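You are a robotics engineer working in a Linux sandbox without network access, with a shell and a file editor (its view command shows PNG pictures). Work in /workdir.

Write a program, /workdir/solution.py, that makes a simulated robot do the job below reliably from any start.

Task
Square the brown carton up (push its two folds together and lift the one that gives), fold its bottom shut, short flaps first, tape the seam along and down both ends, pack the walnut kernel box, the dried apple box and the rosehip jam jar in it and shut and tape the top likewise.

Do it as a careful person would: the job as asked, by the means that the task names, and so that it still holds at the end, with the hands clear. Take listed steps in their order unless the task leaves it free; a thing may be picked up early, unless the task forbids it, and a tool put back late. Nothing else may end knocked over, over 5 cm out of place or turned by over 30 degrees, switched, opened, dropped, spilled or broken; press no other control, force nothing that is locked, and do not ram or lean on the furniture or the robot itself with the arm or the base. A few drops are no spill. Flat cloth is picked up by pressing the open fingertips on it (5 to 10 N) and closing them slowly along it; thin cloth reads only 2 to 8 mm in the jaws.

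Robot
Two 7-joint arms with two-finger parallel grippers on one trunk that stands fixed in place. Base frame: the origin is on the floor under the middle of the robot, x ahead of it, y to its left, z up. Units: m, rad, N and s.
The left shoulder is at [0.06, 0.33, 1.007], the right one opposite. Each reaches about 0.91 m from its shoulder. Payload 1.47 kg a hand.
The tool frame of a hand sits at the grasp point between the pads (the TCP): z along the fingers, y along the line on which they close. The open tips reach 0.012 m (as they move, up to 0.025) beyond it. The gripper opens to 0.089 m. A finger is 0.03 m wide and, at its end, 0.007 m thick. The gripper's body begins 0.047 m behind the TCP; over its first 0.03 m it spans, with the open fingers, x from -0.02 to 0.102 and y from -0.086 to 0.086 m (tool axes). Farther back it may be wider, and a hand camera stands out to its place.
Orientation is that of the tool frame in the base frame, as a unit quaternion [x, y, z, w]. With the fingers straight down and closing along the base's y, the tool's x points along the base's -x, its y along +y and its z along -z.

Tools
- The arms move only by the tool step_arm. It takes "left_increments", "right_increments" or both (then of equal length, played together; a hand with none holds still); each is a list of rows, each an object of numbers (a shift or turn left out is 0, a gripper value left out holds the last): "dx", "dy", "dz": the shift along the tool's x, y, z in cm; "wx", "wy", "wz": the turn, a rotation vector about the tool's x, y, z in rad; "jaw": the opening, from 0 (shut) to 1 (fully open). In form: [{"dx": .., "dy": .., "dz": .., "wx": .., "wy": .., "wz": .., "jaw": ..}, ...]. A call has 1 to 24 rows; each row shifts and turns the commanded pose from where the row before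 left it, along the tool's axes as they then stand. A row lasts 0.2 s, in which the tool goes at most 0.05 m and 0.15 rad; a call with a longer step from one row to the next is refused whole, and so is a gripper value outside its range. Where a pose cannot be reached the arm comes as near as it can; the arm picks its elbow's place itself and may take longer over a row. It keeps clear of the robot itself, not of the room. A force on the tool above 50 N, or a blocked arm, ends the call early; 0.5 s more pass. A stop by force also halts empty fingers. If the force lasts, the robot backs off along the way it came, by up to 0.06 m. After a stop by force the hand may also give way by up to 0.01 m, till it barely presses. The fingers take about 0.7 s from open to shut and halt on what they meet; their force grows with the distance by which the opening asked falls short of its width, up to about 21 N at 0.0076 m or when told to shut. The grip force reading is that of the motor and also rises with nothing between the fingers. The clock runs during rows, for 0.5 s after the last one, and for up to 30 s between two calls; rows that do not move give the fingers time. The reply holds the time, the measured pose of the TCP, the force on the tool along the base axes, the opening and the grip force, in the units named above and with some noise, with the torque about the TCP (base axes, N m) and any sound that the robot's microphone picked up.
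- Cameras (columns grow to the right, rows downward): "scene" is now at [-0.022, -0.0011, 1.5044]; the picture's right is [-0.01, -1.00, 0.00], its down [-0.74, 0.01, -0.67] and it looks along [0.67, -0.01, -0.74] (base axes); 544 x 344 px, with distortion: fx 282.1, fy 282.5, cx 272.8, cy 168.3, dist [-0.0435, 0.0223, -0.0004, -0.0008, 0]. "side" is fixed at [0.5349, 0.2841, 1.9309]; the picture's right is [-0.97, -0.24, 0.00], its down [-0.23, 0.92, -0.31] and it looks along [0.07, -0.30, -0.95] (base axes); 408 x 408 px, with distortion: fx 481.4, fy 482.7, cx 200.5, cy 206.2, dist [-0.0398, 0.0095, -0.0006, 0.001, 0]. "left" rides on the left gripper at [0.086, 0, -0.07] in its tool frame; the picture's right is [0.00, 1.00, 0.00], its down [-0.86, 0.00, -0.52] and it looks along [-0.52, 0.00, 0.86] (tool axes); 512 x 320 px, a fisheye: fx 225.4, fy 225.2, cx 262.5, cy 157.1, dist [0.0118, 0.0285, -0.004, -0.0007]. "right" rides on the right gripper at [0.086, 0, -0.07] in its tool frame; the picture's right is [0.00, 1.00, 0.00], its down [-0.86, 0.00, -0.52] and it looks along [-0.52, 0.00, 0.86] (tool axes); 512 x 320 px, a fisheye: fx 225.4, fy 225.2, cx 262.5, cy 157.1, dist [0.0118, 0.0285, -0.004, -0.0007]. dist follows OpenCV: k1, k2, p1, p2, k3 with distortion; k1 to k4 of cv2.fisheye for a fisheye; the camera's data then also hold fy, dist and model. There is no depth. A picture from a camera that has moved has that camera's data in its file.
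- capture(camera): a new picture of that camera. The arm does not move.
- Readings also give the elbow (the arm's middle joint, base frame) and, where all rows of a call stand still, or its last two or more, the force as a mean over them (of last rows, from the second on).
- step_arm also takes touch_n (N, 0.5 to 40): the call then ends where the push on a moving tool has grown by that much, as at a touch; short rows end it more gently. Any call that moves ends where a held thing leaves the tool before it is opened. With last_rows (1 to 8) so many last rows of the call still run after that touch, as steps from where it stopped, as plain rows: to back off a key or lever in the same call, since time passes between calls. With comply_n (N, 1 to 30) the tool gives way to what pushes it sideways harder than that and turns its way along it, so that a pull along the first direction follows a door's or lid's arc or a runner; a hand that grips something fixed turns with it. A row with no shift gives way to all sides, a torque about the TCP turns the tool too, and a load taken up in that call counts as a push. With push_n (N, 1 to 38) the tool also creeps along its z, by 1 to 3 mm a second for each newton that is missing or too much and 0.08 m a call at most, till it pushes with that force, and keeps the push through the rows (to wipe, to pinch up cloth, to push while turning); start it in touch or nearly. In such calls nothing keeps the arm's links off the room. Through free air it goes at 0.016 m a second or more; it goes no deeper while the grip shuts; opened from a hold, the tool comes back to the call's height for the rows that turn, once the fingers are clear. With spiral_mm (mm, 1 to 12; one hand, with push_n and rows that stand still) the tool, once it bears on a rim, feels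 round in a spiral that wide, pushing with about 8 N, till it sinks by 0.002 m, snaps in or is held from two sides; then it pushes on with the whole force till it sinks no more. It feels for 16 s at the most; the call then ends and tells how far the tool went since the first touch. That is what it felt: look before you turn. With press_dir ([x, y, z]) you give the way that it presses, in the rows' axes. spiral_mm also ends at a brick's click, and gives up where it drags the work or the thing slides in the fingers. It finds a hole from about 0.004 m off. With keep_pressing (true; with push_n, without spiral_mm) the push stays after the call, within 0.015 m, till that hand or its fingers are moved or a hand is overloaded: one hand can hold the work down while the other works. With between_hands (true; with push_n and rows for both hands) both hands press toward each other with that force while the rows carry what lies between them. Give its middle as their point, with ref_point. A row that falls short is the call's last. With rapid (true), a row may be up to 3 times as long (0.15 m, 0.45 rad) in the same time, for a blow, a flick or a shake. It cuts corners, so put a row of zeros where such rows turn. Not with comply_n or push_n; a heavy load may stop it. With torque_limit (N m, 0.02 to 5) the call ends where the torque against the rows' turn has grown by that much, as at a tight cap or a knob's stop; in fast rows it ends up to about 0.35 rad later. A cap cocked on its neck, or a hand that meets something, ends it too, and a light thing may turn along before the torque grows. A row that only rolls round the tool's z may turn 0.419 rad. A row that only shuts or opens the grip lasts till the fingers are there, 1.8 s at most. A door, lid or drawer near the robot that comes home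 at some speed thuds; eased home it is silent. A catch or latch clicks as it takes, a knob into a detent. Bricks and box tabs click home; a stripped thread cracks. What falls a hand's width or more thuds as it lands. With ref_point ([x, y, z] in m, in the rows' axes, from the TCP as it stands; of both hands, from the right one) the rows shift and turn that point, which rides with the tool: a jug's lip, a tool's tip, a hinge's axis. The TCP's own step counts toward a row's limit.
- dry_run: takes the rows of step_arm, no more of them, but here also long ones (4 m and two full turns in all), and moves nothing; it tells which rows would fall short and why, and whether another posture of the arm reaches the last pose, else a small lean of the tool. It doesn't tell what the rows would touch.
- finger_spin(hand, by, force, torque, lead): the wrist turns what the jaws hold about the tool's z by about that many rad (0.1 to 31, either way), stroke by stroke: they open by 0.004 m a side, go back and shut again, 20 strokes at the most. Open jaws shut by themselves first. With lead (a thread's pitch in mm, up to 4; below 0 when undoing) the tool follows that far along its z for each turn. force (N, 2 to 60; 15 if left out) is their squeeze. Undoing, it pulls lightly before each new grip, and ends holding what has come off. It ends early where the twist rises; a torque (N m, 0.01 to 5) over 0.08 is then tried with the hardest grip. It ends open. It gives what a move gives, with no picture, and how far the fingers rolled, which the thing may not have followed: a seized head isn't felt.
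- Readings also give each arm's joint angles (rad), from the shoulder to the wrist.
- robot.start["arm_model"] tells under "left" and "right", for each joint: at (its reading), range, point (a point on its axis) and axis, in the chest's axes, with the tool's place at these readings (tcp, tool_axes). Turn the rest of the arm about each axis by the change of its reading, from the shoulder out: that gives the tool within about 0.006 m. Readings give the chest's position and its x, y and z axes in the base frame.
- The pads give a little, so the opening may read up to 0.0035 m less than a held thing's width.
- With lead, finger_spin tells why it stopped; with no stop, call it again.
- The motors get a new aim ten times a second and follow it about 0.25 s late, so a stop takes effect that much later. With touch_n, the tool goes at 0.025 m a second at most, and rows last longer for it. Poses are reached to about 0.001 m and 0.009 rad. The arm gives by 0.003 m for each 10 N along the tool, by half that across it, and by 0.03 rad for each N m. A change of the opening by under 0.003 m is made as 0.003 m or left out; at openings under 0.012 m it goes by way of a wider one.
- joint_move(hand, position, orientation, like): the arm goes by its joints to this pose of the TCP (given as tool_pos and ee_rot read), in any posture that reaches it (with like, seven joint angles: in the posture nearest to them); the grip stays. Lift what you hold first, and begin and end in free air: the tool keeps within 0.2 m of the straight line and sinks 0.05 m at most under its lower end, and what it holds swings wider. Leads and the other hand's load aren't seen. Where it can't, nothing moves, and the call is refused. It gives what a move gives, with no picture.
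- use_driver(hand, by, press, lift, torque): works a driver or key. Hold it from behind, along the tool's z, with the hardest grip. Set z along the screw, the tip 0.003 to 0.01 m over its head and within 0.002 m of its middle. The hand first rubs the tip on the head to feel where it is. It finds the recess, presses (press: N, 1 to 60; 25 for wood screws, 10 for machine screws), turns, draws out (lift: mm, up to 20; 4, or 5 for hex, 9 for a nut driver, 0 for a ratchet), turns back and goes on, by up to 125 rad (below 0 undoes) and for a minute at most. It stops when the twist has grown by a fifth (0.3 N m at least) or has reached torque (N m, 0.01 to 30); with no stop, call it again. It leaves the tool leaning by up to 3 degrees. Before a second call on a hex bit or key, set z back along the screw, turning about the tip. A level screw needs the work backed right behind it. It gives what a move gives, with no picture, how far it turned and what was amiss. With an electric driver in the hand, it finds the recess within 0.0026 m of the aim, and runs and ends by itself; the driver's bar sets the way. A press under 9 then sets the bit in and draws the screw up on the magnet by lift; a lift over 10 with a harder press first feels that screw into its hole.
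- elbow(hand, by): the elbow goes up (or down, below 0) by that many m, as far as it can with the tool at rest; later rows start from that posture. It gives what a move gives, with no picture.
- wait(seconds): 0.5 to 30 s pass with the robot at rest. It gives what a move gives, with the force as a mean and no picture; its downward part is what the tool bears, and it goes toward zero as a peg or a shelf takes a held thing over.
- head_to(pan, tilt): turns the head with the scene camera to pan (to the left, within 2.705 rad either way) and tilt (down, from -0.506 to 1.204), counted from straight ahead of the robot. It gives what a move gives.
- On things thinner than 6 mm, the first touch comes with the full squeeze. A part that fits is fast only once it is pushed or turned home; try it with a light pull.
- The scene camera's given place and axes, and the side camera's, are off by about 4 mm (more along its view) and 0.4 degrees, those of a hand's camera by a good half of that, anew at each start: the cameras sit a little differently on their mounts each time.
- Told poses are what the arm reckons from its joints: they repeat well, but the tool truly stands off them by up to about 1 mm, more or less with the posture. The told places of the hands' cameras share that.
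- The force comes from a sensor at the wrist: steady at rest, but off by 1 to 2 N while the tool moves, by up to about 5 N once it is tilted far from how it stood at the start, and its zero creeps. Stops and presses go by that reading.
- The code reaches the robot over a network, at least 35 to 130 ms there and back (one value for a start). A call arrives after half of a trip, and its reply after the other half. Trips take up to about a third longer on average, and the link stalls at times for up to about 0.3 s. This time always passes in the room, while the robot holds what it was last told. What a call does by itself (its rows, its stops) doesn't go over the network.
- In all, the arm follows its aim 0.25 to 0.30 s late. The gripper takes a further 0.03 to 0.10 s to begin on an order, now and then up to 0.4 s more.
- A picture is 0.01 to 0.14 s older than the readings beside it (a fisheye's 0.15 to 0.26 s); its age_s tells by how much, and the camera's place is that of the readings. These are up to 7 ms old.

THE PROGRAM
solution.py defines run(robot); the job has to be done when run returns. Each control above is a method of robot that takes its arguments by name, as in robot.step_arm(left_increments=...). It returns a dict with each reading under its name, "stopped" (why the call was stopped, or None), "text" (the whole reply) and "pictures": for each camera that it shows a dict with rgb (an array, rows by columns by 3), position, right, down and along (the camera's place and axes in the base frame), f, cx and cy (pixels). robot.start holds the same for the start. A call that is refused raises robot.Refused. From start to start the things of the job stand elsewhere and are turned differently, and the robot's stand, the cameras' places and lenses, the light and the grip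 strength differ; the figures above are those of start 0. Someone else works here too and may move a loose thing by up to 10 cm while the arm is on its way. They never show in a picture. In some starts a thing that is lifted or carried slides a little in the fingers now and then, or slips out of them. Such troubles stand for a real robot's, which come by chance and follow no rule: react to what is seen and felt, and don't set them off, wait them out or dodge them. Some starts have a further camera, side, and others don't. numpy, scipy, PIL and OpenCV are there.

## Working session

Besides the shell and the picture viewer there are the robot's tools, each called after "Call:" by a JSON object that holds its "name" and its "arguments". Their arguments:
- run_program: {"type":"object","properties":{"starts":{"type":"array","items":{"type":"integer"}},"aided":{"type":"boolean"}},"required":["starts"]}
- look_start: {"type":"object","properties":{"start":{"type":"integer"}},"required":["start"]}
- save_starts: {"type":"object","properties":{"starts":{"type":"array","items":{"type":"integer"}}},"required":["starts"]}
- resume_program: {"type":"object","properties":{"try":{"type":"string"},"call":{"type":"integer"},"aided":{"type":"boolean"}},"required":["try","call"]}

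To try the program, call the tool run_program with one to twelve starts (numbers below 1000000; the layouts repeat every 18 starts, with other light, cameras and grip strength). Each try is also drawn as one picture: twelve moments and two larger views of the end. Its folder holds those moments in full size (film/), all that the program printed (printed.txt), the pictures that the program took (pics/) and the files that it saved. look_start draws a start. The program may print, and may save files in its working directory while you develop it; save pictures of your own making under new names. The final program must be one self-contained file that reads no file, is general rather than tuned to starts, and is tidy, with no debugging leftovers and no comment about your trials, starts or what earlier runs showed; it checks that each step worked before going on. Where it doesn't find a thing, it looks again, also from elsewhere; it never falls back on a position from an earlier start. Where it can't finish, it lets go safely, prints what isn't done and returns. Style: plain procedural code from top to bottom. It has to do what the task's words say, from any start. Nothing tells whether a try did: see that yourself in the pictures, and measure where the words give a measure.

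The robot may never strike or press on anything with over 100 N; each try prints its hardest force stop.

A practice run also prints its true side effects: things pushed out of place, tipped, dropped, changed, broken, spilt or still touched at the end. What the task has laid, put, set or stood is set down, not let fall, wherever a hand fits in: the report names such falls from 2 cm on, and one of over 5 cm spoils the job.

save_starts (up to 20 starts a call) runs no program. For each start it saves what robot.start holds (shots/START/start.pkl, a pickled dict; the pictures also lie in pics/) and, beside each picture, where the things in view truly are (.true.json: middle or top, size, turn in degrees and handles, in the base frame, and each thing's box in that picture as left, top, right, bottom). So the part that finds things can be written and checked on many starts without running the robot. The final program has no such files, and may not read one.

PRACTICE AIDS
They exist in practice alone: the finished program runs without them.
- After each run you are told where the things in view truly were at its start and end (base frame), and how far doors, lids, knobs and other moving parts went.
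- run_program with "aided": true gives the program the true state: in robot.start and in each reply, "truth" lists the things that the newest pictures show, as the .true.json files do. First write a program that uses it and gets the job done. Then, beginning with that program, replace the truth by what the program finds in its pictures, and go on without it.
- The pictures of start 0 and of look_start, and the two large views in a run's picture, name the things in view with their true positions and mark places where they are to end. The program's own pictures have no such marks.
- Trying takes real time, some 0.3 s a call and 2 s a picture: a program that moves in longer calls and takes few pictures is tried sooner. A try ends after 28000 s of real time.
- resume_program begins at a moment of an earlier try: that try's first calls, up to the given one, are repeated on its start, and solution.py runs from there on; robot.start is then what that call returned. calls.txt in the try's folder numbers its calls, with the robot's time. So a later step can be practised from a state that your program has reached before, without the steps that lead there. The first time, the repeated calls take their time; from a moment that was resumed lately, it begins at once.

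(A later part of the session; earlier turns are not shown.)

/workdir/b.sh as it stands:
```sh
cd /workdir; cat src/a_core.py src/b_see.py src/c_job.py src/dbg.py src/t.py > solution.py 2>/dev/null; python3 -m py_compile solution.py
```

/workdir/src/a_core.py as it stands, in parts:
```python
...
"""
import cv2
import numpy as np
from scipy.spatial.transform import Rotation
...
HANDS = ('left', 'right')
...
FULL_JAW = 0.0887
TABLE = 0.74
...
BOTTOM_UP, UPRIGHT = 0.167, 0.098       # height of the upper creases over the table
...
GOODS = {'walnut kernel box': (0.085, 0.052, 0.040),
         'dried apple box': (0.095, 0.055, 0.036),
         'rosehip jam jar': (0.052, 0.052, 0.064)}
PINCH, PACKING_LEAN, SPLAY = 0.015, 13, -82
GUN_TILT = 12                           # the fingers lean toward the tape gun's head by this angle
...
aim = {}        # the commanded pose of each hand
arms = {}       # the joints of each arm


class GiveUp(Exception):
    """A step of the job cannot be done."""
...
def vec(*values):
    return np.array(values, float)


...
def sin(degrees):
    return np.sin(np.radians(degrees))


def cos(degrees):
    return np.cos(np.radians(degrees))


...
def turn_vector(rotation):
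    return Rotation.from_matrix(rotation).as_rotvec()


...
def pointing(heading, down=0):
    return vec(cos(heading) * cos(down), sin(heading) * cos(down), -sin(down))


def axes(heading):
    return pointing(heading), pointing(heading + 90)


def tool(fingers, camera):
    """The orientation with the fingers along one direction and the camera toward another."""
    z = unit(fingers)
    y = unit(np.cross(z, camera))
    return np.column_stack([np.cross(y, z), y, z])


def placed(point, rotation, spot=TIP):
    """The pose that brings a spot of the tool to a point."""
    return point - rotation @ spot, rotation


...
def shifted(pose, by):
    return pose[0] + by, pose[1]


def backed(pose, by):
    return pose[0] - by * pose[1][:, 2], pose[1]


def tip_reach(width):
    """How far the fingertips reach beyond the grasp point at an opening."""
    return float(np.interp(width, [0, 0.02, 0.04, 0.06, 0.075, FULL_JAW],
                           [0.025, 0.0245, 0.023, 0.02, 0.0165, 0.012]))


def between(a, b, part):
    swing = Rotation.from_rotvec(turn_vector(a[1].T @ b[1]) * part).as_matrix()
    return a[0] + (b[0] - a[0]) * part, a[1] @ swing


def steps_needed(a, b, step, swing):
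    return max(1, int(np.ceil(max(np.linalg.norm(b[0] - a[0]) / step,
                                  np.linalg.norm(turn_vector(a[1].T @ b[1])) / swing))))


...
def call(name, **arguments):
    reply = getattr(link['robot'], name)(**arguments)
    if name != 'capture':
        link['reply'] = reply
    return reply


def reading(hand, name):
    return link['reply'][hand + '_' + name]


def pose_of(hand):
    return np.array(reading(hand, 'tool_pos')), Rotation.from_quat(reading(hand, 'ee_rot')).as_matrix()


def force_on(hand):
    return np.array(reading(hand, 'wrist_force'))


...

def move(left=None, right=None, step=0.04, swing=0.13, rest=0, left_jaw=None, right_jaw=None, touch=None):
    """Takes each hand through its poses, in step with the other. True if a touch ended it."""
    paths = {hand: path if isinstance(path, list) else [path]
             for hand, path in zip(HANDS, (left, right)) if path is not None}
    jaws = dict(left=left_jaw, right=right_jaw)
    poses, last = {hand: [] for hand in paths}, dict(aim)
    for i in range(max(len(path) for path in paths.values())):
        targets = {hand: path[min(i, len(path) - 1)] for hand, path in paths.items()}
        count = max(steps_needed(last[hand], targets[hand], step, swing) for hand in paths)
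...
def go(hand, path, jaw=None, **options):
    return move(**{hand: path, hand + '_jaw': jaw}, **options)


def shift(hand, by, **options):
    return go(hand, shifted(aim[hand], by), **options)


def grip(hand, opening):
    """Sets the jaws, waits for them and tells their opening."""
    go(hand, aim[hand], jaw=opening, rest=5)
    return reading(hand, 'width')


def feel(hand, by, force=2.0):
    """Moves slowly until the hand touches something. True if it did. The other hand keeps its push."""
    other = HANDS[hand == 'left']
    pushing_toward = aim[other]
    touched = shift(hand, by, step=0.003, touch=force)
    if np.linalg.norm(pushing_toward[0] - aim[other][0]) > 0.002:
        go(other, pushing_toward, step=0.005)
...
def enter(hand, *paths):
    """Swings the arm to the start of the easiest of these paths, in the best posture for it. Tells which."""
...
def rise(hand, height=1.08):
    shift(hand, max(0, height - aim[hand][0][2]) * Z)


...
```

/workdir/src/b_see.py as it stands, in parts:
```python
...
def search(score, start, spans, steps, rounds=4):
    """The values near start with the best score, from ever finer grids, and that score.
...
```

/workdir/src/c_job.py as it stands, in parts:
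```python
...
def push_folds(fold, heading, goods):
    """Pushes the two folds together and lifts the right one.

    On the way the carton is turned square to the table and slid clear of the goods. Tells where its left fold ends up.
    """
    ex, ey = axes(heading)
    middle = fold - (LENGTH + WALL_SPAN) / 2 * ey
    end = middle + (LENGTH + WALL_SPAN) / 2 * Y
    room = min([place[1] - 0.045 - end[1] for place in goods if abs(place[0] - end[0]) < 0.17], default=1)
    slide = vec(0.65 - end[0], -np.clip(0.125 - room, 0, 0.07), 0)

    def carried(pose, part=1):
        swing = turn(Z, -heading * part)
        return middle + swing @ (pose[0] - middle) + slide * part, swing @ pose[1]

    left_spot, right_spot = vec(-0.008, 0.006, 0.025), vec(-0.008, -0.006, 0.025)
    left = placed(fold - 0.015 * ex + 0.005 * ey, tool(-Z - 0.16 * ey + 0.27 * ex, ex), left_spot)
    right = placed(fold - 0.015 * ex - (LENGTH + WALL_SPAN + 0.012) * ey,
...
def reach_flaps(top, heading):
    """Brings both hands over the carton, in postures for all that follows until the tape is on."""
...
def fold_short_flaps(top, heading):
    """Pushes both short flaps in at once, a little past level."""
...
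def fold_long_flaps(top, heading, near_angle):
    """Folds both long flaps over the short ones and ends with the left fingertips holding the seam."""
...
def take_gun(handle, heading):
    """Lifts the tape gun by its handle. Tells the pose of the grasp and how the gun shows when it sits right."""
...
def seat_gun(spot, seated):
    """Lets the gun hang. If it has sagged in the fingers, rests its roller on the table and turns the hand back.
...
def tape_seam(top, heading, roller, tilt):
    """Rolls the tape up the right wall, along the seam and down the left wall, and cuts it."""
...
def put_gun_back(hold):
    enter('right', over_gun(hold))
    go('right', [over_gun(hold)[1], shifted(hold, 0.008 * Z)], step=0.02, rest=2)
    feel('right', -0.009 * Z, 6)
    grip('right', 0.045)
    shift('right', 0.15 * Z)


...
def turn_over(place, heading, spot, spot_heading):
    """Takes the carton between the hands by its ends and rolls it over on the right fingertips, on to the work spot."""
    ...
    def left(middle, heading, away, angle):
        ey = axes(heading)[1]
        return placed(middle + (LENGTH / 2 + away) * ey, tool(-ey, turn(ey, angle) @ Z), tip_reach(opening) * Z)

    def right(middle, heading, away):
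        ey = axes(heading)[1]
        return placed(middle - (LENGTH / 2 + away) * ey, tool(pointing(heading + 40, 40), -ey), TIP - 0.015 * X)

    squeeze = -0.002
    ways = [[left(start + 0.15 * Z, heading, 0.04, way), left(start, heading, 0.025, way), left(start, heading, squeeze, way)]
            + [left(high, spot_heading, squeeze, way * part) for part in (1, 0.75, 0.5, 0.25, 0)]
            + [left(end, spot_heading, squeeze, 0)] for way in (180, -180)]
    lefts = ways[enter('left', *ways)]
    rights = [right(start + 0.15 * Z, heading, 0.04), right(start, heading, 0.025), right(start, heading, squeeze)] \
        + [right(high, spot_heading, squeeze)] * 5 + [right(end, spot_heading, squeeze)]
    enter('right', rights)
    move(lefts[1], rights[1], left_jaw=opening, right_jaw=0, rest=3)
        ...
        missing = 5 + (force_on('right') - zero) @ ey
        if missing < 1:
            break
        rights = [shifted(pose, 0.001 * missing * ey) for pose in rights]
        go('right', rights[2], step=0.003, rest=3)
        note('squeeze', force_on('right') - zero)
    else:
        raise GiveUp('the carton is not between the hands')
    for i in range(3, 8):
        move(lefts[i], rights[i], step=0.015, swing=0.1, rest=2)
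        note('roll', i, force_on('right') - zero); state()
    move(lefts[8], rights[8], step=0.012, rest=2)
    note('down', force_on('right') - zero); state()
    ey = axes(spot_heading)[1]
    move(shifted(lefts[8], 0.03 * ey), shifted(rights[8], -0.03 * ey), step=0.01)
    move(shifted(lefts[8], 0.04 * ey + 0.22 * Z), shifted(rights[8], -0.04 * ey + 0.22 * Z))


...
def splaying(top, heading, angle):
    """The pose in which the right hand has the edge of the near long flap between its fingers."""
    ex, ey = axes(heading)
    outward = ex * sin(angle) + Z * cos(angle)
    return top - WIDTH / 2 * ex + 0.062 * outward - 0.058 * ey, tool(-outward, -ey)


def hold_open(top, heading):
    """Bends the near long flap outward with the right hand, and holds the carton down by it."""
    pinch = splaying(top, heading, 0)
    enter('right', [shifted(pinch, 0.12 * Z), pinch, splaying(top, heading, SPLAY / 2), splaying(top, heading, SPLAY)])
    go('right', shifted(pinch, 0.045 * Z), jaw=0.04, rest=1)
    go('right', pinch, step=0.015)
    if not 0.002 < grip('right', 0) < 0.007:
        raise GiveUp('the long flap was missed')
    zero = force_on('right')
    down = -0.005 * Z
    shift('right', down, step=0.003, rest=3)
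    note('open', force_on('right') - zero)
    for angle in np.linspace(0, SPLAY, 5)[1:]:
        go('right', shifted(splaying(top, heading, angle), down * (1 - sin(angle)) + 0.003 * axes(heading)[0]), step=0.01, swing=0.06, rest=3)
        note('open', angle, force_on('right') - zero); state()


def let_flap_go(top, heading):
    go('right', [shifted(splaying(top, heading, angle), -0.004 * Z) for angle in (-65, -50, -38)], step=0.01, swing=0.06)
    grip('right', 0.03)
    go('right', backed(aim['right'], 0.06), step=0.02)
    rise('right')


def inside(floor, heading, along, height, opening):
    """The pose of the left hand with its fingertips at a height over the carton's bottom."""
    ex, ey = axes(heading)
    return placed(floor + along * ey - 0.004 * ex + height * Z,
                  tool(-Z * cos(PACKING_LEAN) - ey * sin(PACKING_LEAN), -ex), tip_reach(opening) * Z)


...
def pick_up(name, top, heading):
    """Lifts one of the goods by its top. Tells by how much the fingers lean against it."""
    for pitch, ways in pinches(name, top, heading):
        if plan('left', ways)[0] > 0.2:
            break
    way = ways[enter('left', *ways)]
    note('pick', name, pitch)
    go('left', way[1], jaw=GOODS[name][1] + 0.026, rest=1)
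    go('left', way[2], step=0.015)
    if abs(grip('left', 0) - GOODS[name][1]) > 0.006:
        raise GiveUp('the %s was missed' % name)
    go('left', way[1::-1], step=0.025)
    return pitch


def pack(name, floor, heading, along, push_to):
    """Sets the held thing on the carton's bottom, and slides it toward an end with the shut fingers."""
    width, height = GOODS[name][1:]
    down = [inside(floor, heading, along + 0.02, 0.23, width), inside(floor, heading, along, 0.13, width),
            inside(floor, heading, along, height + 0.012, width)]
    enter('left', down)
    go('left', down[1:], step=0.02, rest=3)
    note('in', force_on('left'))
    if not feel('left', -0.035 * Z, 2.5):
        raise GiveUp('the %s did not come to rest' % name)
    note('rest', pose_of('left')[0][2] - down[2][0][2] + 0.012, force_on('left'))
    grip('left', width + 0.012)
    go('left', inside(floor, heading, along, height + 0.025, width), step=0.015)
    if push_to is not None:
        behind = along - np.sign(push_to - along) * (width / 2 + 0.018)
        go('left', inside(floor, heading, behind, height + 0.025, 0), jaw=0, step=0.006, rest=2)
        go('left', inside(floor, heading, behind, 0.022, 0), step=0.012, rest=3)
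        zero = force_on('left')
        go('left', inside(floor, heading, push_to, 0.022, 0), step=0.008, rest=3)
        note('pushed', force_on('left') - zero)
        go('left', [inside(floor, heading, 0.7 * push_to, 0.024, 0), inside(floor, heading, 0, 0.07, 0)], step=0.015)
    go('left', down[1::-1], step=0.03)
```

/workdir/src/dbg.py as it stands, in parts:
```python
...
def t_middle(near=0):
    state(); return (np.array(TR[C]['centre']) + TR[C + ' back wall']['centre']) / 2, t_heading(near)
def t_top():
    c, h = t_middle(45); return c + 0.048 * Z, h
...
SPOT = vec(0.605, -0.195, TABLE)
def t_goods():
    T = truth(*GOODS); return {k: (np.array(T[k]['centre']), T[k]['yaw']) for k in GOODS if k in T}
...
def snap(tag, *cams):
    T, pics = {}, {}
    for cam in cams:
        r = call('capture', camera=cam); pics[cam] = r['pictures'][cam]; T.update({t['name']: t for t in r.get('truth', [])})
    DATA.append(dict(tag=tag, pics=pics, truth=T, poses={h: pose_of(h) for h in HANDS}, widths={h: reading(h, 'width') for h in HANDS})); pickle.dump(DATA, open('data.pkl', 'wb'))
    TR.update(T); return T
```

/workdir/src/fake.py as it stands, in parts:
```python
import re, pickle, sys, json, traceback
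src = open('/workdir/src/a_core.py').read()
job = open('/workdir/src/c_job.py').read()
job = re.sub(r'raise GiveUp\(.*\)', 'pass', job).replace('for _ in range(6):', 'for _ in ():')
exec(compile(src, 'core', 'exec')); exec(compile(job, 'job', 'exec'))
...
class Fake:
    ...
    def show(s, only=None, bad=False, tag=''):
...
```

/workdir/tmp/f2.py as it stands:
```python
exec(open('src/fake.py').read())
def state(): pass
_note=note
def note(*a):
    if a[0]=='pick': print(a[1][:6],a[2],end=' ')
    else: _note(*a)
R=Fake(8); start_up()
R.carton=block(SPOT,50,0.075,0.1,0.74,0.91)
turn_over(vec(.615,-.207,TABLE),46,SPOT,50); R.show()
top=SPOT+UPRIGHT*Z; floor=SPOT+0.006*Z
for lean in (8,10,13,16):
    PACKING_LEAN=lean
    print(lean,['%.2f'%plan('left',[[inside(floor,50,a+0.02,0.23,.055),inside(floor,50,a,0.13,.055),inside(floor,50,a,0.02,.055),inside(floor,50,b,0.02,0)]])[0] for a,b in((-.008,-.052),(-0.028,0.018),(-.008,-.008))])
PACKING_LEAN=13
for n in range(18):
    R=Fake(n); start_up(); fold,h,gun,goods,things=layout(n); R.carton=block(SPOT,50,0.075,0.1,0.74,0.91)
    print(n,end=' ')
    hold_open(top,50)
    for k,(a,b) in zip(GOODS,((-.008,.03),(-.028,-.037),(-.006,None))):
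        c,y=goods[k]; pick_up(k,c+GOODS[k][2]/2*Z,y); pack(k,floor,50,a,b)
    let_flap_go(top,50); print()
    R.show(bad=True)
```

```bash
cd /workdir; python3 - <<'E'
s=open('/workdir/src/c_job.py').read()
s=s.replace('''    ex, ey = axes(heading)
    return placed(floor + along * ey - 0.004 * ex + height * Z,
                  tool(-Z * cos(PACKING_LEAN) - ey * sin(PACKING_LEAN), -ex), tip_reach(opening) * Z)
''','''    ex, ey = axes(heading)
    point = floor + along * ey - 0.004 * ex
    lean = np.clip((np.linalg.norm((point - arms['left']['points'][1])[:2]) - 0.682) / 0.31, 0, 0.5)
    return placed(point + height * Z, tool(-Z * np.sqrt(1 - lean ** 2) - ey * lean, -ex), tip_reach(opening) * Z)
''')
s=s.replace("inside(floor, heading, along + 0.02, 0.23, width), inside(floor, heading, along, 0.13, width),","shifted(inside(floor, heading, along, 0.23, width), 0.035 * axes(heading)[1]), inside(floor, heading, along, 0.12, width),")
s=s.replace("move(shifted(lefts[8], 0.03 * ey), shifted(rights[8], -0.03 * ey), step=0.01)\n    move(shifted(lefts[8], 0.04 * ey + 0.22 * Z)","move(shifted(lefts[8], 0.02 * ey), shifted(rights[8], -0.03 * ey), step=0.01)\n    move(shifted(lefts[8], 0.03 * ey + 0.22 * Z)")
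open('/workdir/src/c_job.py','w').write(s)
s=open('/workdir/src/a_core.py').read()
s=s.replace("PINCH, PACKING_LEAN, SPLAY = 0.015, 13, -82","PINCH, SPLAY = 0.015, -82")
open('/workdir/src/a_core.py','w').write(s)
s=open('/workdir/tmp/f2.py').read()
a=s.index('for lean in'); b=s.index('for n in range')
s=s[:a]+s[b:]
s=s.replace("R.show()","").replace("R.show(bad=True)","R.log=[e for e in R.log if e['who']!='-']; R.show(bad=True) if n in (0,7,16) else 0")
open('/workdir/tmp/f2.py','w').write(s)
E
python3 tmp/f2.py 2>&1 | cut -c1-150 | head -90
```

```text
  enter left 0 0.20 [-0.1  0.9  1.1  2.3  0.  -1.3  2.4]
0 walnut 0 dried  0 rosehi 0 
 let_flap_go:418 r -1.2 -0.3 0.8 2.1 0.9 1.2 0.0 el 0.08 -0.27 1.30 phi -15  trunk=0.121
1 walnut 0 dried  7 rosehi 0 
2 walnut 0 dried  0 rosehi 0 
3 walnut 7   enter left 0 0.29 [ 0.3  0.8  0.2  0.8 -0.1  1.4  0.4]
dried  7   enter left 3 0.25 [ 0.   0.8  0.2  0.7 -0.1  1.6 -2.3]
rosehi 0 
4 walnut 0 dried  0 rosehi 0 
5 walnut 0 dried  0 rosehi 14 
6 walnut 0 dried  0   enter left 3 0.28 [ 0.3  0.8  0.2  0.7 -0.1  1.5 -2.3]
rosehi 0 
7   enter left 1 0.25 [ 0.1  0.9  0.2  0.7 -0.   1.3  2. ]
walnut 14 dried  45 rosehi 0 
 pick_up:452 l 0.1 0.9 0.2 0.7 -0.0 1.3 2.0 el 0.32 0.30 1.15 phi 10  swing=0.027
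 pick_up:452 l -0.2 0.9 0.6 1.1 -0.1 0.5 2.5 el 0.32 0.36 1.16 phi 25  swing=-0.011
 pack:467 l 0.7 0.8 0.2 1.0 -0.2 1.1 -1.4 el 0.24 0.17 1.18 phi 10  swing=-0.005
 let_flap_go:418 r -1.2 -0.3 0.8 2.1 0.9 1.2 0.0 el 0.08 -0.27 1.30 phi -15  trunk=0.121
8 walnut 0 dried  14 rosehi 0 
9 walnut 14   enter left 0 0.21 [ 0.3  0.9  0.2  0.7 -0.1  1.4  0.2]
dried  7 rosehi 14 
10 walnut 0 dried  0 rosehi 7 
11 walnut 0 dried  0   enter left 2 0.25 [ 0.2  0.8  0.2  0.7 -0.1  1.6  0.8]
rosehi 0 
12 walnut 0 dried  0 rosehi 25 
13   enter left 0 0.28 [ 0.3  0.8  0.2  0.7 -0.2  1.6  0.2]
walnut 0 dried  7   enter left 3 0.24 [ 0.1  0.8  0.2  0.7 -0.2  1.6 -2.3]
rosehi 0 
14 walnut 0 dried  0 rosehi 0 
15 walnut 14   enter left 0 0.25 [ 0.3  0.9  0.2  0.7 -0.1  1.4  0.1]
dried  7   enter left 0 0.25 [ 0.1  0.8  0.2  0.7 -0.2  1.4  0.1]
rosehi 14 
16 walnut 14 dried  25   enter left 3 0.28 [ 0.1  0.8  0.2  0.7 -0.1  1.5 -2.3]
rosehi 0 
 let_flap_go:418 r -1.2 -0.3 0.8 2.1 0.9 1.2 0.0 el 0.08 -0.27 1.30 phi -15  trunk=0.121
17 walnut 0 dried  14 rosehi 0 
```

```bash
cd /workdir; tail -4 runs/052_start8/calls.txt; cat > src/t.py <<'E'
@guarded
def run(robot):
    top, h = t_top()
    place = top * (1, 1, 0) + TABLE * Z
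    goods = t_goods()
    turn_over(place, h, SPOT, 50)
    top, h = t_top(); top[2] = TABLE + UPRIGHT
    floor = top * (1, 1, 0) + (TABLE + 0.006) * Z
    snap('upright', 'scene')
    hold_open(top, h)
    for k, (a, b) in zip(GOODS, ((-.006, .03), (-.028, -.037), (-.002, None))):
        c, y = goods[k]; pick_up(k, c + GOODS[k][2] / 2 * Z, y); pack(k, floor, h, a, b)
        T = snap(k, 'left')
        note([np.r_[np.array(axes(h) + (Z,)) @ (np.array(T[n]['centre']) - floor), T[n]['yaw'] - h, T[n]['tilt']] for n in GOODS if n in T and T[n]['centre'][1] < -0.1])
    let_flap_go(top, h)
E
sh b.sh
```

```text
160 283.7 s step_arm
161 285.1 s step_arm
162 285.1 s capture
163 285.2 s capture
```

Call:
{"name": "resume_program", "arguments": {"try": "052_start8", "call": 161, "aided": true}}

```text
start 8: the program ran to its end; ended at 323 s after 28 calls; force stops 0; side effects: none; picture: runs/053_start8/film.png
truly, at the start (base frame, m): brown carton middle [0.632, -0.267, 0.742], turned -62.0 degrees; walnut kernel box middle [0.71, 0.066, 0.769], turned 35.0 degrees; brown carton inside top [0.594, -0.286, 0.813], turned -62.0 degrees; dried apple box middle [0.765, -0.012, 0.767], turned 40.0 degrees; rosehip jam jar middle [0.658, 0.142, 0.781], turned 45.0 degrees; brown carton left bottom flap middle [0.547, -0.277, 0.748], turned to 0.0 degrees (shut 90.0, open 0.0); brown carton front bottom flap middle [0.557, -0.306, 0.742], turned to 0.0 degrees (shut 90.0, open 0.0); brown carton back bottom flap middle [0.622, -0.43, 0.751], turned to 0.0 degrees (shut 90.0, open 0.0); brown carton left wall middle [0.618, -0.24, 0.748], turned to 2.0 degrees (shut 90.0, open 0.0); brown carton back wall middle [0.697, -0.391, 0.751], turned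 to 178.0 degrees (shut 90.0, open 0.0); brown carton left top flap middle [0.688, -0.203, 0.748], turned to 0.0 degrees (shut 90.0, open 0.0); brown carton front top flap middle [0.706, -0.228, 0.742], turned to 0.0 degrees (shut 90.0, open 0.0); brown carton back top flap middle [0.771, -0.352, 0.751], turned to 0.0 degrees (shut 90.0, open 0.0); blue tape gun middle [0.731, -0.63, 0.769], turned 18.0 degrees
truly, at the end (base frame, m): brown carton middle [0.647, -0.142, 0.79], turned -39.0 degrees; walnut kernel box middle [0.71, 0.066, 0.769], turned 35.0 degrees; dried apple box middle [0.765, -0.012, 0.767], turned 40.0 degrees; rosehip jam jar middle [0.658, 0.142, 0.781], turned 45.0 degrees; brown carton left wall middle [0.524, -0.135, 0.79], turned to 87.8 degrees (shut 90.0, open 0.0); brown carton right wall middle [0.683, -0.263, 0.79], turned to 87.8 degrees (shut 90.0, open 0.0); brown carton left bottom flap middle [0.553, -0.157, 0.745], turned to 89.7 degrees (shut 90.0, open 0.0); brown carton right top flap middle [0.683, -0.263, 0.87], turned to -0.0 degrees (shut 90.0, open 0.0); brown carton left top flap middle [0.524, -0.135, 0.87], turned to 0.0 degrees (shut 90.0, open 0.0); brown carton right bottom flap middle [0.654, -0.242, 0.745], turned to 89.8 degrees (shut 90.0, open 0.0); brown carton front bottom flap middle [0.624, -0.17, 0.742], turned to 90.1 degrees (shut 90.0, open 0.0); brown carton back bottom flap middle [0.583, -0.229, 0.742], turned to 90.1 degrees (shut 90.0, open 0.0); brown carton back wall middle [0.561, -0.257, 0.79], turned to 92.2 degrees (shut 90.0, open 0.0); brown carton front top flap middle [0.647, -0.142, 0.874], turned to 0.2 degrees (shut 90.0, open 0.0); brown carton back top flap middle [0.561, -0.256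, 0.874], turned to 1.1 degrees (shut 90.0, open 0.0); produce board middle [0.712, 0.064, 0.744], turned 35.0 degrees
truly, parts that move: brown carton left bottom flap turns from 90 (shut) to 0 (open) degrees: 0 at the start, 0 to 90 on the way, 89.7 at the end; brown carton front bottom flap turns from 90 (shut) to 0 (open) degrees: 0 at the start, 0 to 90.3 on the way, 90.1 at the end; brown carton back bottom flap turns from 90 (shut) to 0 (open) degrees: 0 at the start, 0 to 90.3 on the way, 90.1 at the end; brown carton left wall turns from 90 (shut) to 0 (open) degrees: 2 at the start, 2 to 87.8 on the way, 87.8 at the end; brown carton back wall turns from 90 (shut) to 0 (open) degrees: 178 at the start, 92.2 to 178 on the way, 92.2 at the end; brown carton left top flap turns from 90 (shut) to 0 (open) degrees: 0 at the start, 0 to 0 on the way, 0 at the end; brown carton front top flap turns from 90 (shut) to 0 (open) degrees: 0 at the start, -0.2 to 0.3 on the way, 0.2 at the end; brown carton back top flap turns from 90 (shut) to 0 (open) degrees: 0 at the start, 0 to 1.1 on the way, 1.1 at the end
#1  th 87.8 [0.564 -0.258 0.859] yaw -44.0 tilt 90 bb=90 fb=90 lb=90 rb=90
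#14 squeeze [7.7 -5.7 -0.700]
#15 roll 3 [7.3 -5.6 -0.900]
#16  th 87.8 [0.558 -0.247 0.907] yaw -42.0 tilt 90 bb=90 fb=90 lb=90 rb=90
#17 roll 4 [6.8 -6.0 -0.600]
#18  th 87.8 [0.570 -0.233 0.858] yaw -41.0 tilt 45 bb=90 fb=90 lb=90 rb=90
#19 roll 5 [6.7 -5.9 -0.500]
#20  th 87.8 [0.601 -0.197 0.836] yaw -40.0 tilt 1 bb=90 fb=90 lb=90 rb=90
#21 roll 6 [6.8 -5.9 -0.700]
#22  th 87.8 [0.633 -0.159 0.854] yaw -39.0 tilt 45 bb=90 fb=90 lb=90 rb=90
#23 roll 7 [7.3 -5.7 -1.000]
#24  th 87.8 [0.646 -0.143 0.902] yaw -39.0 tilt 90 bb=90 fb=90 lb=90 rb=90
#25 down [5.6 -6.0 2.2]
#26  th 87.8 [0.647 -0.143 0.790] yaw -39.0 tilt 90 bb=90 fb=90 lb=90 rb=90
#27 !! turn_over:836 step_arm stopped in row 3 (left hand): the held thing left the tool; the commanded pose is now the measured one F [-1.000 1.000 -4.0] [-0.0000 0.0000 -0.0000]
#27 GIVEUP the arms were stopped: stopped in row 3 (left hand): the held thing left the tool; the commanded pose is now the measured one
#28 end th 87.8 [0.647 -0.142 0.790] yaw -39.0 tilt 90 bb=90 fb=90 lb=90 rb=90
```

```bash
cd /workdir; python3 - <<'E'
s=open('/workdir/src/a_core.py').read()
a=s.index('def move('); b=s.index('def go(')
s=s[:a]+'''def rows_to(hand, poses, jaw):
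    """The rows that take a hand's commanded pose through these poses."""
    rows = []
    for target in poses:
        position, rotation = aim[hand]
        values = np.r_[100 * rotation.T @ (target[0] - position), turn_vector(rotation.T @ target[1])]
        rows.append(dict(zip(('dx', 'dy', 'dz', 'wx', 'wy', 'wz'), np.round(values, 6).tolist())))
        if jaw is not None:
            rows[-1]['jaw'] = min(1.0, float(jaw) / FULL_JAW)
        aim[hand] = target
    return rows


def move(left=None, right=None, step=0.04, swing=0.13, rest=0, left_jaw=None, right_jaw=None, touch=None):
    """Takes each hand through its poses, in step with the other. True if a touch ended it."""
    paths = {hand: path if isinstance(path, list) else [path]
             for hand, path in zip(HANDS, (left, right)) if path is not None}
    jaws = dict(left=left_jaw, right=right_jaw)
    laden.difference_update(hand for hand in HANDS if jaws[hand])
    poses, last = {hand: [] for hand in paths}, dict(aim)
    for i in range(max(len(path) for path in paths.values())):
        targets = {hand: path[min(i, len(path) - 1)] for hand, path in paths.items()}
        count = max(steps_needed(last[hand], targets[hand], step, swing) for hand in paths)
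        for hand in paths:
            poses[hand] += [between(last[hand], targets[hand], (j + 1) / count) for j in range(count)]
        last = targets
    for hand in paths:
        poses[hand] += [last[hand]] * rest
    for first in range(0, len(poses[hand]), 24):
        arguments = {hand + '_increments': rows_to(hand, poses[hand][first:first + 24], jaws[hand]) for hand in paths}
        reply = call('step_arm', **arguments, **({} if touch is None else {'touch_n': touch}))
        stop, wanted = reply['stopped'], dict(aim)
        if stop:
            aim.update({hand: pose_of(hand) for hand in HANDS})
            if touch is not None and 'as was asked' in stop:
                return True
            if 'left the tool' not in stop or any(hand + ' hand' in stop for hand in laden):
                raise GiveUp('the arms were stopped: ' + stop)
            done = first + int(re.search(r'\\d+', stop)[0]) - 1
            remaining = [poses[hand][done:] if hand in paths else wanted[hand] for hand in HANDS]
            return move(*remaining, step, swing, 0, left_jaw, right_jaw, touch)
        for hand in paths:
            if hand + ' hand out of reach' in reply['text']:
                aim[hand] = pose_of(hand)
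                if np.linalg.norm(wanted[hand][0] - aim[hand][0]) > 0.015:
                    raise GiveUp('the %s hand cannot reach its place' % hand)
    return False


'''+s[b:]
s=s.replace('''    go(hand, aim[hand], jaw=opening, rest=5)
    return reading(hand, 'width')
''','''    go(hand, aim[hand], jaw=opening, rest=5)
    return reading(hand, 'width')


def take(hand, thing, least, most):
    """Shuts the jaws on a thing, and checks by their opening that they have it."""
    if not least < grip(hand, 0) < most:
        raise GiveUp(thing + ' was missed')
    laden.add(hand)
''')
s=s.replace("import cv2\n","import re\n\nimport cv2\n").replace("arms = {}       # the joints of each arm\n","arms = {}       # the joints of each arm\nladen = set()   # the hands that hold something\n")
open('/workdir/src/a_core.py','w').write(s)
import re
s=open('/workdir/src/c_job.py').read()
s=re.sub(r"    if not (0\.\d+) < grip\('(\w+)', 0\) < (0\.\d+):\n        raise GiveUp\('(.*) was missed'\)",r"    take('\2', '\4', \1, \3)",s)
s=s.replace("""    if abs(grip('left', 0) - GOODS[name][1]) > 0.006:
        raise GiveUp('the %s was missed' % name)
""","""    take('left', 'the ' + name, GOODS[name][1] - 0.007, GOODS[name][1] + 0.005)
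""")
s=s.replace("squeeze = -0.002","squeeze = -0.0005")
s=s.replace("""    for i in range(3, 8):
        move(lefts[i], rights[i], step=0.015, swing=0.1, rest=2)
        note('roll', i, force_on('right') - zero); state()
    move(lefts[8], rights[8], step=0.012, rest=2)
    note('down', force_on('right') - zero); state()
""","""    laden.update(HANDS)
    move(lefts[3:8], rights[3:8], step=0.015, swing=0.1)
    move(lefts[8], rights[8], step=0.012, rest=2)
    laden.clear()
""")
open('/workdir/src/c_job.py','w').write(s)
E
grep -n "take(" src/c_job.py; sh b.sh
```

```text
116:    take('left', 'the flap', 0.002, 0.007)
196:    take('left', 'the long flap', 0.002, 0.007)
225:    take('right', 'the tape gun', 0.018, 0.026)
399:    take('right', 'the long flap', 0.002, 0.007)
451:    take('left', 'the ' + name, GOODS[name][1] - 0.007, GOODS[name][1] + 0.005)
```

Call:
{"name": "resume_program", "arguments": {"try": "052_start8", "call": 161, "aided": true}}

```text
start 8: the program ran to its end; ended at 470 s after 110 calls; force stops 0; side effects: none; picture: runs/054_start8/film.png
truly, at the start (base frame, m): brown carton middle [0.632, -0.267, 0.742], turned -62.0 degrees; walnut kernel box middle [0.71, 0.066, 0.769], turned 35.0 degrees; brown carton inside top [0.594, -0.286, 0.813], turned -62.0 degrees; dried apple box middle [0.765, -0.012, 0.767], turned 40.0 degrees; rosehip jam jar middle [0.658, 0.142, 0.781], turned 45.0 degrees; brown carton left bottom flap middle [0.547, -0.277, 0.748], turned to 0.0 degrees (shut 90.0, open 0.0); brown carton front bottom flap middle [0.557, -0.306, 0.742], turned to 0.0 degrees (shut 90.0, open 0.0); brown carton back bottom flap middle [0.622, -0.43, 0.751], turned to 0.0 degrees (shut 90.0,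 open 0.0); brown carton left wall middle [0.618, -0.24, 0.748], turned to 2.0 degrees (shut 90.0, open 0.0); brown carton back wall middle [0.697, -0.391, 0.751], turned to 178.0 degrees (shut 90.0, open 0.0); brown carton left top flap middle [0.688, -0.203, 0.748], turned to 0.0 degrees (shut 90.0, open 0.0); brown carton front top flap middle [0.706, -0.228, 0.742], turned to 0.0 degrees (shut 90.0, open 0.0); brown carton back top flap middle [0.771, -0.352, 0.751], turned to 0.0 degrees (shut 90.0, open 0.0); blue tape gun middle [0.731, -0.63, 0.769], turned 18.0 degrees
truly, at the end (base frame, m): brown carton middle [0.652, -0.136, 0.791], turned -40.0 degrees; walnut kernel box middle [0.6, -0.199, 0.764], turned -128.0 degrees; dried apple box middle [0.657, -0.237, 0.766], turned -122.0 degrees; rosehip jam jar middle [0.605, -0.203, 0.816], turned -116.0 degrees; brown carton left top flap middle [0.529, -0.128, 0.87], turned to 0.0 degrees (shut 90.0, open 0.0); brown carton front top flap middle [0.651, -0.137, 0.875], turned to 0.5 degrees (shut 90.0, open 0.0); brown carton back top flap middle [0.548, -0.267, 0.865], turned to -39.4 degrees (shut 90.0, open 0.0); brown carton right top flap middle [0.685, -0.259, 0.87], turned to -0.0 degrees (shut 90.0, open 0.0); brown carton left wall middle [0.53, -0.127, 0.79], turned to 87.8 degrees (shut 90.0, open 0.0); brown carton back wall middle [0.563, -0.249, 0.79], turned to 92.2 degrees (shut 90.0, open 0.0); brown carton right wall middle [0.686, -0.259, 0.79], turned to 87.8 degrees (shut 90.0, open 0.0); brown carton left bottom flap middle [0.558, -0.149, 0.746], turned to 89.6 degrees (shut 90.0, open 0.0); brown carton back bottom flap middle [0.587, -0.222, 0.742], turned to 89.5 degrees (shut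 90.0, open 0.0); brown carton front bottom flap middle [0.629, -0.163, 0.742], turned to 89.6 degrees (shut 90.0, open 0.0); brown carton right bottom flap middle [0.658, -0.236, 0.746], turned to 89.6 degrees (shut 90.0, open 0.0); produce board middle [0.712, 0.064, 0.744], turned 35.0 degrees
truly, parts that move: brown carton left bottom flap turns from 90 (shut) to 0 (open) degrees: 0 at the start, 0 to 89.9 on the way, 89.6 at the end; brown carton front bottom flap turns from 90 (shut) to 0 (open) degrees: 0 at the start, 0 to 90.2 on the way, 89.6 at the end; brown carton back bottom flap turns from 90 (shut) to 0 (open) degrees: 0 at the start, 0 to 90.2 on the way, 89.5 at the end; brown carton left wall turns from 90 (shut) to 0 (open) degrees: 2 at the start, 2 to 87.8 on the way, 87.8 at the end; brown carton back wall turns from 90 (shut) to 0 (open) degrees: 178 at the start, 92.2 to 178 on the way, 92.2 at the end; brown carton left top flap turns from 90 (shut) to 0 (open) degrees: 0 at the start, 0 to 0 on the way, 0 at the end; brown carton front top flap turns from 90 (shut) to 0 (open) degrees: 0 at the start, 0 to 0.6 on the way, 0.5 at the end; brown carton back top flap turns from 90 (shut) to 0 (open) degrees: 0 at the start, -84.8 to 1.8 on the way, -39.4 at the end
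#1  th 87.8 [0.564 -0.258 0.859] yaw -44.0 tilt 90 bb=90 bt=2 fb=90 lb=90 rb=90
#13 squeeze [6.3 -3.9 0.1000]
#19  th 87.8 [0.651 -0.141 0.790] yaw -41.0 tilt 90 bb=90 fb=90 lb=90 rb=90
#26 open [-3.4 -0.400 8.0]
#27 open -20.5 [-2.7 -1.300 11.5]
#28  th 87.8 [0.655 -0.139 0.792] yaw -41.0 tilt 91 bb=90 bt=-18 fb=90 lb=90 rb=90
#29 open -41.0 [-2.6 -1.000 15.4]
#30  th 87.8 [0.655 -0.139 0.793] yaw -41.0 tilt 91 bb=90 bt=-40 fb=90 lb=90 rb=90
#31 open -61.5 [-0.900 -1.200 15.8]
#32  th 87.8 [0.656 -0.138 0.790] yaw -41.0 tilt 90 bb=90 bt=-63 fb=90 lb=90 rb=90
#33 open -82.0 [1.3 -3.1 13.9]
#34  th 87.8 [0.656 -0.138 0.792] yaw -41.0 tilt 91 bb=90 bt=-84 fb=90 lb=90 rb=90
#39 pick walnut kernel box 0
#49 in [0.400 0.700 -1.6]
#51 rest -0.0086 [0.0000 0.600 -0.200]
#56 !! pack:946 step_arm F [3.0 -3.0 26.0] [0.0000 1.000 15.0]
#56 pushed [3.4 -4.2 27.2]
#59 [[-0.0058 0.0440 0.0270 -177.0 90.0]]
#64 pick dried apple box 14
#74 in [0.300 0.500 -1.6]
#76 rest 0.0030 [0.100 0.800 -1.000]
#81 pushed [-5.4 9.3 -6.5]
#84 [[-0.0037 0.0034 0.0180 -177.0 1.000] [0.0043 -0.0652 0.0200 -171.0 1.000]]
#89 pick rosehip jam jar 0
#99 in [-2.2 2.9 13.1]
#101 rest 0.0277 [0.600 0.0000 0.600]
#105 [[-0.0037 0.0034 0.0180 -177.0 1.000] [0.0043 -0.0652 0.0200 -171.0 1.000] [-0.0034 -0.0030 0.0700 -166.0 1.000]]
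#110 end th 87.8 [0.652 -0.136 0.791] yaw -40.0 tilt 90 bb=90 bt=-39 fb=90 lb=90 rb=90
```

```bash
cd /workdir
python3 - <<'E'
s=open('/workdir/src/c_job.py').read()
a=s.index('def hold_open'); b=s.index('def inside(')
s=s[:a]+'''def hold_open(top, heading):
    """Takes the near long flap, slides the carton toward the left arm, bends the flap outward and holds the carton down by it.

    Tells where the carton's top is then.
    """
    ex, ey = axes(heading)
    pinch, slid = splaying(top, heading, 0), top + PACKING_SLIDE * ey
    enter('right', [shifted(pinch, 0.12 * Z), pinch, splaying(slid, heading, SPLAY / 2), splaying(slid, heading, SPLAY)])
    go('right', shifted(pinch, 0.045 * Z), jaw=0.04, rest=1)
    go('right', pinch, step=0.015)
    take('right', 'the long flap', 0.002, 0.007)
    go('right', shifted(splaying(slid, heading, 0), 0.001 * Z), step=0.01)
    go('right', [shifted(splaying(slid, heading, angle), 0.005 * (sin(angle) - 1) * Z + 0.001 * ex)
                 for angle in np.linspace(0, SPLAY, 9)], step=0.004, swing=0.06, rest=2)
    return slid


def let_flap_go(top, heading):
    """Eases the flap back to where it rests, slides the carton back and lets go."""
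    go('right', [shifted(splaying(top, heading, angle), -depth * Z)
                 for angle, depth in ((-65, 0.006), (-50, 0.003), (SPLAY_REST, 0))], step=0.01, swing=0.06)
    shift('right', -PACKING_SLIDE * axes(heading)[1], step=0.008, rest=2)
    grip('right', 0.03)
    go('right', backed(aim['right'], 0.06), step=0.02)
    rise('right')


'''+s[b:]
s=s.replace("0.022, 0), step=0.012","0.019, 0), step=0.012").replace("push_to, 0.022, 0)","push_to, 0.019, 0)")
s=s.replace("""    go('left', down[1:], step=0.02, rest=3)
    note('in', force_on('left'))
    if not feel('left', -0.035 * Z, 2.5):""","""    go('left', down[1], step=0.03, rest=3)
    note('in', force_on('left'))
    if not feel('left', -(0.145 - height) * Z, 2.5):""").replace("pose_of('left')[0][2] - down[2][0][2] + 0.012","pose_of('left')[0][2] - down[2][0][2]").replace("inside(floor, heading, along, height + 0.012, width)]","inside(floor, heading, along, height - PINCH, width)]")
s=s.replace("grip('left', width + 0.012)","grip('left', width + 0.009)")
open('/workdir/src/c_job.py','w').write(s)
s=open('/workdir/src/a_core.py').read()
s=s.replace("PINCH, SPLAY = 0.015, -82","PINCH, SPLAY, SPLAY_REST, PACKING_SLIDE = 0.015, -82, -39, 0.06")
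open('/workdir/src/a_core.py','w').write(s)
E
grep -n capture runs/054_start8/calls.txt | head -8
cat > src/t.py <<'E'
@guarded
def run(robot):
    goods = t_goods()
    top, h = t_top(); top[2] = TABLE + UPRIGHT
    top = hold_open(top, h)
    floor = top * (1, 1, 0) + (TABLE + 0.006) * Z
    note(floor, t_middle(45))
    for k, (a, b) in zip(GOODS, ((.01, .036), (-.018, -.033), (0, None))):
        c, y = goods[k]; pick_up(k, c + GOODS[k][2] / 2 * Z, y); pack(k, floor, h, a, b)
        T = snap(k, 'left')
        note([np.r_[np.array(axes(h) + (Z,)) @ (np.array(T[n]['centre']) - floor), T[n]['yaw'] - h, T[n]['tilt']] for n in GOODS if n in T and T[n]['centre'][1] < -0.08])
    let_flap_go(top, h)
    top, h = t_top(); top[2] = TABLE + UPRIGHT
    reach_flaps(top, h)
    fold_short_flaps(top, h)
    top, h = t_top(); top[2] = TABLE + UPRIGHT
    fold_long_flaps(top, h, SPLAY_REST)
    top, h = t_top(); top[2] = TABLE + UPRIGHT
    hold, seated = take_gun(vec(0.686, -0.667, 0.772) + 0.009 * pointing(18), 18)
    roller, tilt = seat_gun(vec(0.66, -0.52, TABLE), seated)
    tape_seam(top, h, roller, tilt)
    put_gun_back(hold)
    snap('taped', 'scene')
E
sh b.sh
```

```text
10:10 14.2 s capture
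11:11 14.3 s capture
46:46 84.1 s capture
59:59 106.5 s capture
71:71 125.5 s capture
89:89 155.6 s capture
95:95 163.4 s capture
103:103 174.8 s capture
```

```bash
cd /workdir; sed -n '160,186p' runs/054_start8/calls.txt | tr '\n' ';'
```

```text
160 283.7 s step_arm;161 285.8 s step_arm;162 285.8 s capture;163 285.9 s capture;164 288.4 s joint_move;165 289.8 s joint_move;166 291.2 s joint_move;167 292.7 s joint_move;168 294.1 s joint_move;169 295.5 s joint_move;170 297.1 s joint_move;171 298.5 s joint_move;172 299.8 s joint_move;173 302.6 s step_arm;174 305.0 s step_arm;175 310.4 s step_arm;176 313.4 s step_arm;177 316.4 s step_arm;178 317.8 s step_arm;179 320.4 s step_arm;180 320.4 s capture;181 320.5 s capture;182 321.9 s joint_move;183 323.2 s joint_move;184 324.4 s step_arm;185 325.8 s step_arm;186 328.0 s step_arm;
```

Call:
{"name": "resume_program", "arguments": {"try": "054_start8", "call": 179, "aided": true}}

```text
start 8: the program ran to its end; ended at 499 s after 100 calls; force stops 1, the hardest at 60 N; side effects: parcel front top is still touched; picture: runs/055_start8/film.png
truly, at the start (base frame, m): brown carton middle [0.632, -0.267, 0.742], turned -62.0 degrees; walnut kernel box middle [0.71, 0.066, 0.769], turned 35.0 degrees; brown carton inside top [0.594, -0.286, 0.813], turned -62.0 degrees; dried apple box middle [0.765, -0.012, 0.767], turned 40.0 degrees; rosehip jam jar middle [0.658, 0.142, 0.781], turned 45.0 degrees; brown carton left bottom flap middle [0.547, -0.277, 0.748], turned to 0.0 degrees (shut 90.0, open 0.0); brown carton front bottom flap middle [0.557, -0.306, 0.742], turned to 0.0 degrees (shut 90.0, open 0.0); brown carton back bottom flap middle [0.622, -0.43, 0.751], turned to 0.0 degrees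 (shut 90.0, open 0.0); brown carton left wall middle [0.618, -0.24, 0.748], turned to 2.0 degrees (shut 90.0, open 0.0); brown carton back wall middle [0.697, -0.391, 0.751], turned to 178.0 degrees (shut 90.0, open 0.0); brown carton left top flap middle [0.688, -0.203, 0.748], turned to 0.0 degrees (shut 90.0, open 0.0); brown carton front top flap middle [0.706, -0.228, 0.742], turned to 0.0 degrees (shut 90.0, open 0.0); brown carton back top flap middle [0.771, -0.352, 0.751], turned to 0.0 degrees (shut 90.0, open 0.0); blue tape gun middle [0.731, -0.63, 0.769], turned 18.0 degrees
truly, at the end (base frame, m): brown carton middle [0.567, -0.102, 0.79], turned -17.0 degrees; walnut kernel box middle [0.477, -0.156, 0.768], turned -105.0 degrees; brown carton inside top [0.547, -0.171, 0.749], turned -17.0 degrees; dried apple box middle [0.613, -0.201, 0.767], turned -106.0 degrees; rosehip jam jar middle [0.551, -0.147, 0.776], turned -95.0 degrees; brown carton left top flap middle [0.451, -0.141, 0.87], turned to -0.2 degrees (shut 90.0, open 0.0); brown carton front top flap middle [0.566, -0.103, 0.874], turned to 4.3 degrees (shut 90.0, open 0.0); brown carton right top flap middle [0.646, -0.199, 0.872], turned to -0.0 degrees (shut 90.0, open 0.0); brown carton left wall middle [0.451, -0.142, 0.79], turned to 87.8 degrees (shut 90.0, open 0.0); brown carton right wall middle [0.647, -0.201, 0.792], turned to 87.8 degrees (shut 90.0, open 0.0); brown carton back top flap middle [0.523, -0.265, 0.864], turned to -48.2 degrees (shut 90.0, open 0.0); brown carton left bottom flap middle [0.486, -0.151, 0.746], turned to 89.6 degrees (shut 90.0, open 0.0); brown carton back wall middle [0.531, -0.241, 0.792], turned to 92.2 degrees (shut 90.0, open 0.0);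 brown carton front bottom flap middle [0.557, -0.136, 0.742], turned to 89.6 degrees (shut 90.0, open 0.0); brown carton right bottom flap middle [0.612, -0.192, 0.747], turned to 89.6 degrees (shut 90.0, open 0.0); brown carton back bottom flap middle [0.541, -0.207, 0.743], turned to 89.2 degrees (shut 90.0, open 0.0)
truly, parts that move: brown carton left bottom flap turns from 90 (shut) to 0 (open) degrees: 0 at the start, 0 to 89.9 on the way, 89.6 at the end; brown carton front bottom flap turns from 90 (shut) to 0 (open) degrees: 0 at the start, 0 to 90.2 on the way, 89.6 at the end; brown carton back bottom flap turns from 90 (shut) to 0 (open) degrees: 0 at the start, 0 to 90.2 on the way, 89.2 at the end; brown carton left wall turns from 90 (shut) to 0 (open) degrees: 2 at the start, 2 to 87.8 on the way, 87.8 at the end; brown carton back wall turns from 90 (shut) to 0 (open) degrees: 178 at the start, 92.2 to 178 on the way, 92.2 at the end; brown carton left top flap turns from 90 (shut) to 0 (open) degrees: 0 at the start, -0.5 to 0.8 on the way, -0.2 at the end; brown carton front top flap turns from 90 (shut) to 0 (open) degrees: 0 at the start, -0.2 to 9.8 on the way, 4.3 at the end; brown carton back top flap turns from 90 (shut) to 0 (open) degrees: 0 at the start, -83.7 to 1.8 on the way, -48.2 at the end
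#2  th 87.8 [0.651 -0.141 0.790] yaw -41.0 tilt 90 bb=90 fb=90 lb=90 rb=90
#11  th 87.8 [0.608 -0.0990 0.794] yaw -41.0 tilt 92 bb=90 bt=-83 fb=90 lb=90 rb=90
#11 [0.561 -0.157 0.746] [[0.563 -0.155 0.792] 49.0]
#16 pick walnut kernel box 0
#26 in [0.300 -0.400 -1.100]
#29 rest 0.0078 [0.300 -0.500 0.500]
#34 pushed [2.8 -3.7 -1.000]
#37 [[-0.0052 0.0733 0.0230 -177.0 2.0]]
#42 pick dried apple box 14
#52 in [0.700 -0.400 -1.4]
#55 rest 0.0182 [0.500 -0.300 -1.5]
#60 pushed [-0.600 0.600 -0.200]
#63 [[-0.0052 0.0733 0.0230 -177.0 2.0] [-0.0069 -0.0726 0.0210 -179.0 2.0]]
#68 pick rosehip jam jar 0
#78 in [0.200 -0.500 -2.3]
#80 rest 0.0062 [0.300 -0.400 -1.7]
#84 [[-0.0052 0.0733 0.0230 -177.0 2.0] [-0.0062 -0.0720 0.0210 -178.0 2.0] [0.0264 -0.0012 0.0330 -168.0 3.0]]
#90  th 87.8 [0.647 -0.135 0.790] yaw -40.0 tilt 89 bb=89 bt=-40 fb=90 lb=90 rb=90
#90 enter left 0 0.122 [-0.208 1.085 1.4 2.4 0.158 -1.4 -1.072]
#99 !! fold_short_flaps:656 step_arm stops so far: 1, the hardest at 60 N stopped in row 4 (left hand): the force on the tool passed its limit at 60 N (the readings are from after the stop); the commanded pose is now the measured one F [-1.000 2.0 1.000] [-1.000 0.0000 -0.0000]
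#99 GIVEUP the arms were stopped: stopped in row 4 (left hand): the force on the tool passed its limit at 60 N (the readings are from after the stop); the commanded pose is now the measured one
#100 end th 87.8 [0.567 -0.102 0.790] yaw -17.0 tilt 89 bb=89 bt=-48 fb=90 ft=4 lb=90 rb=90
```

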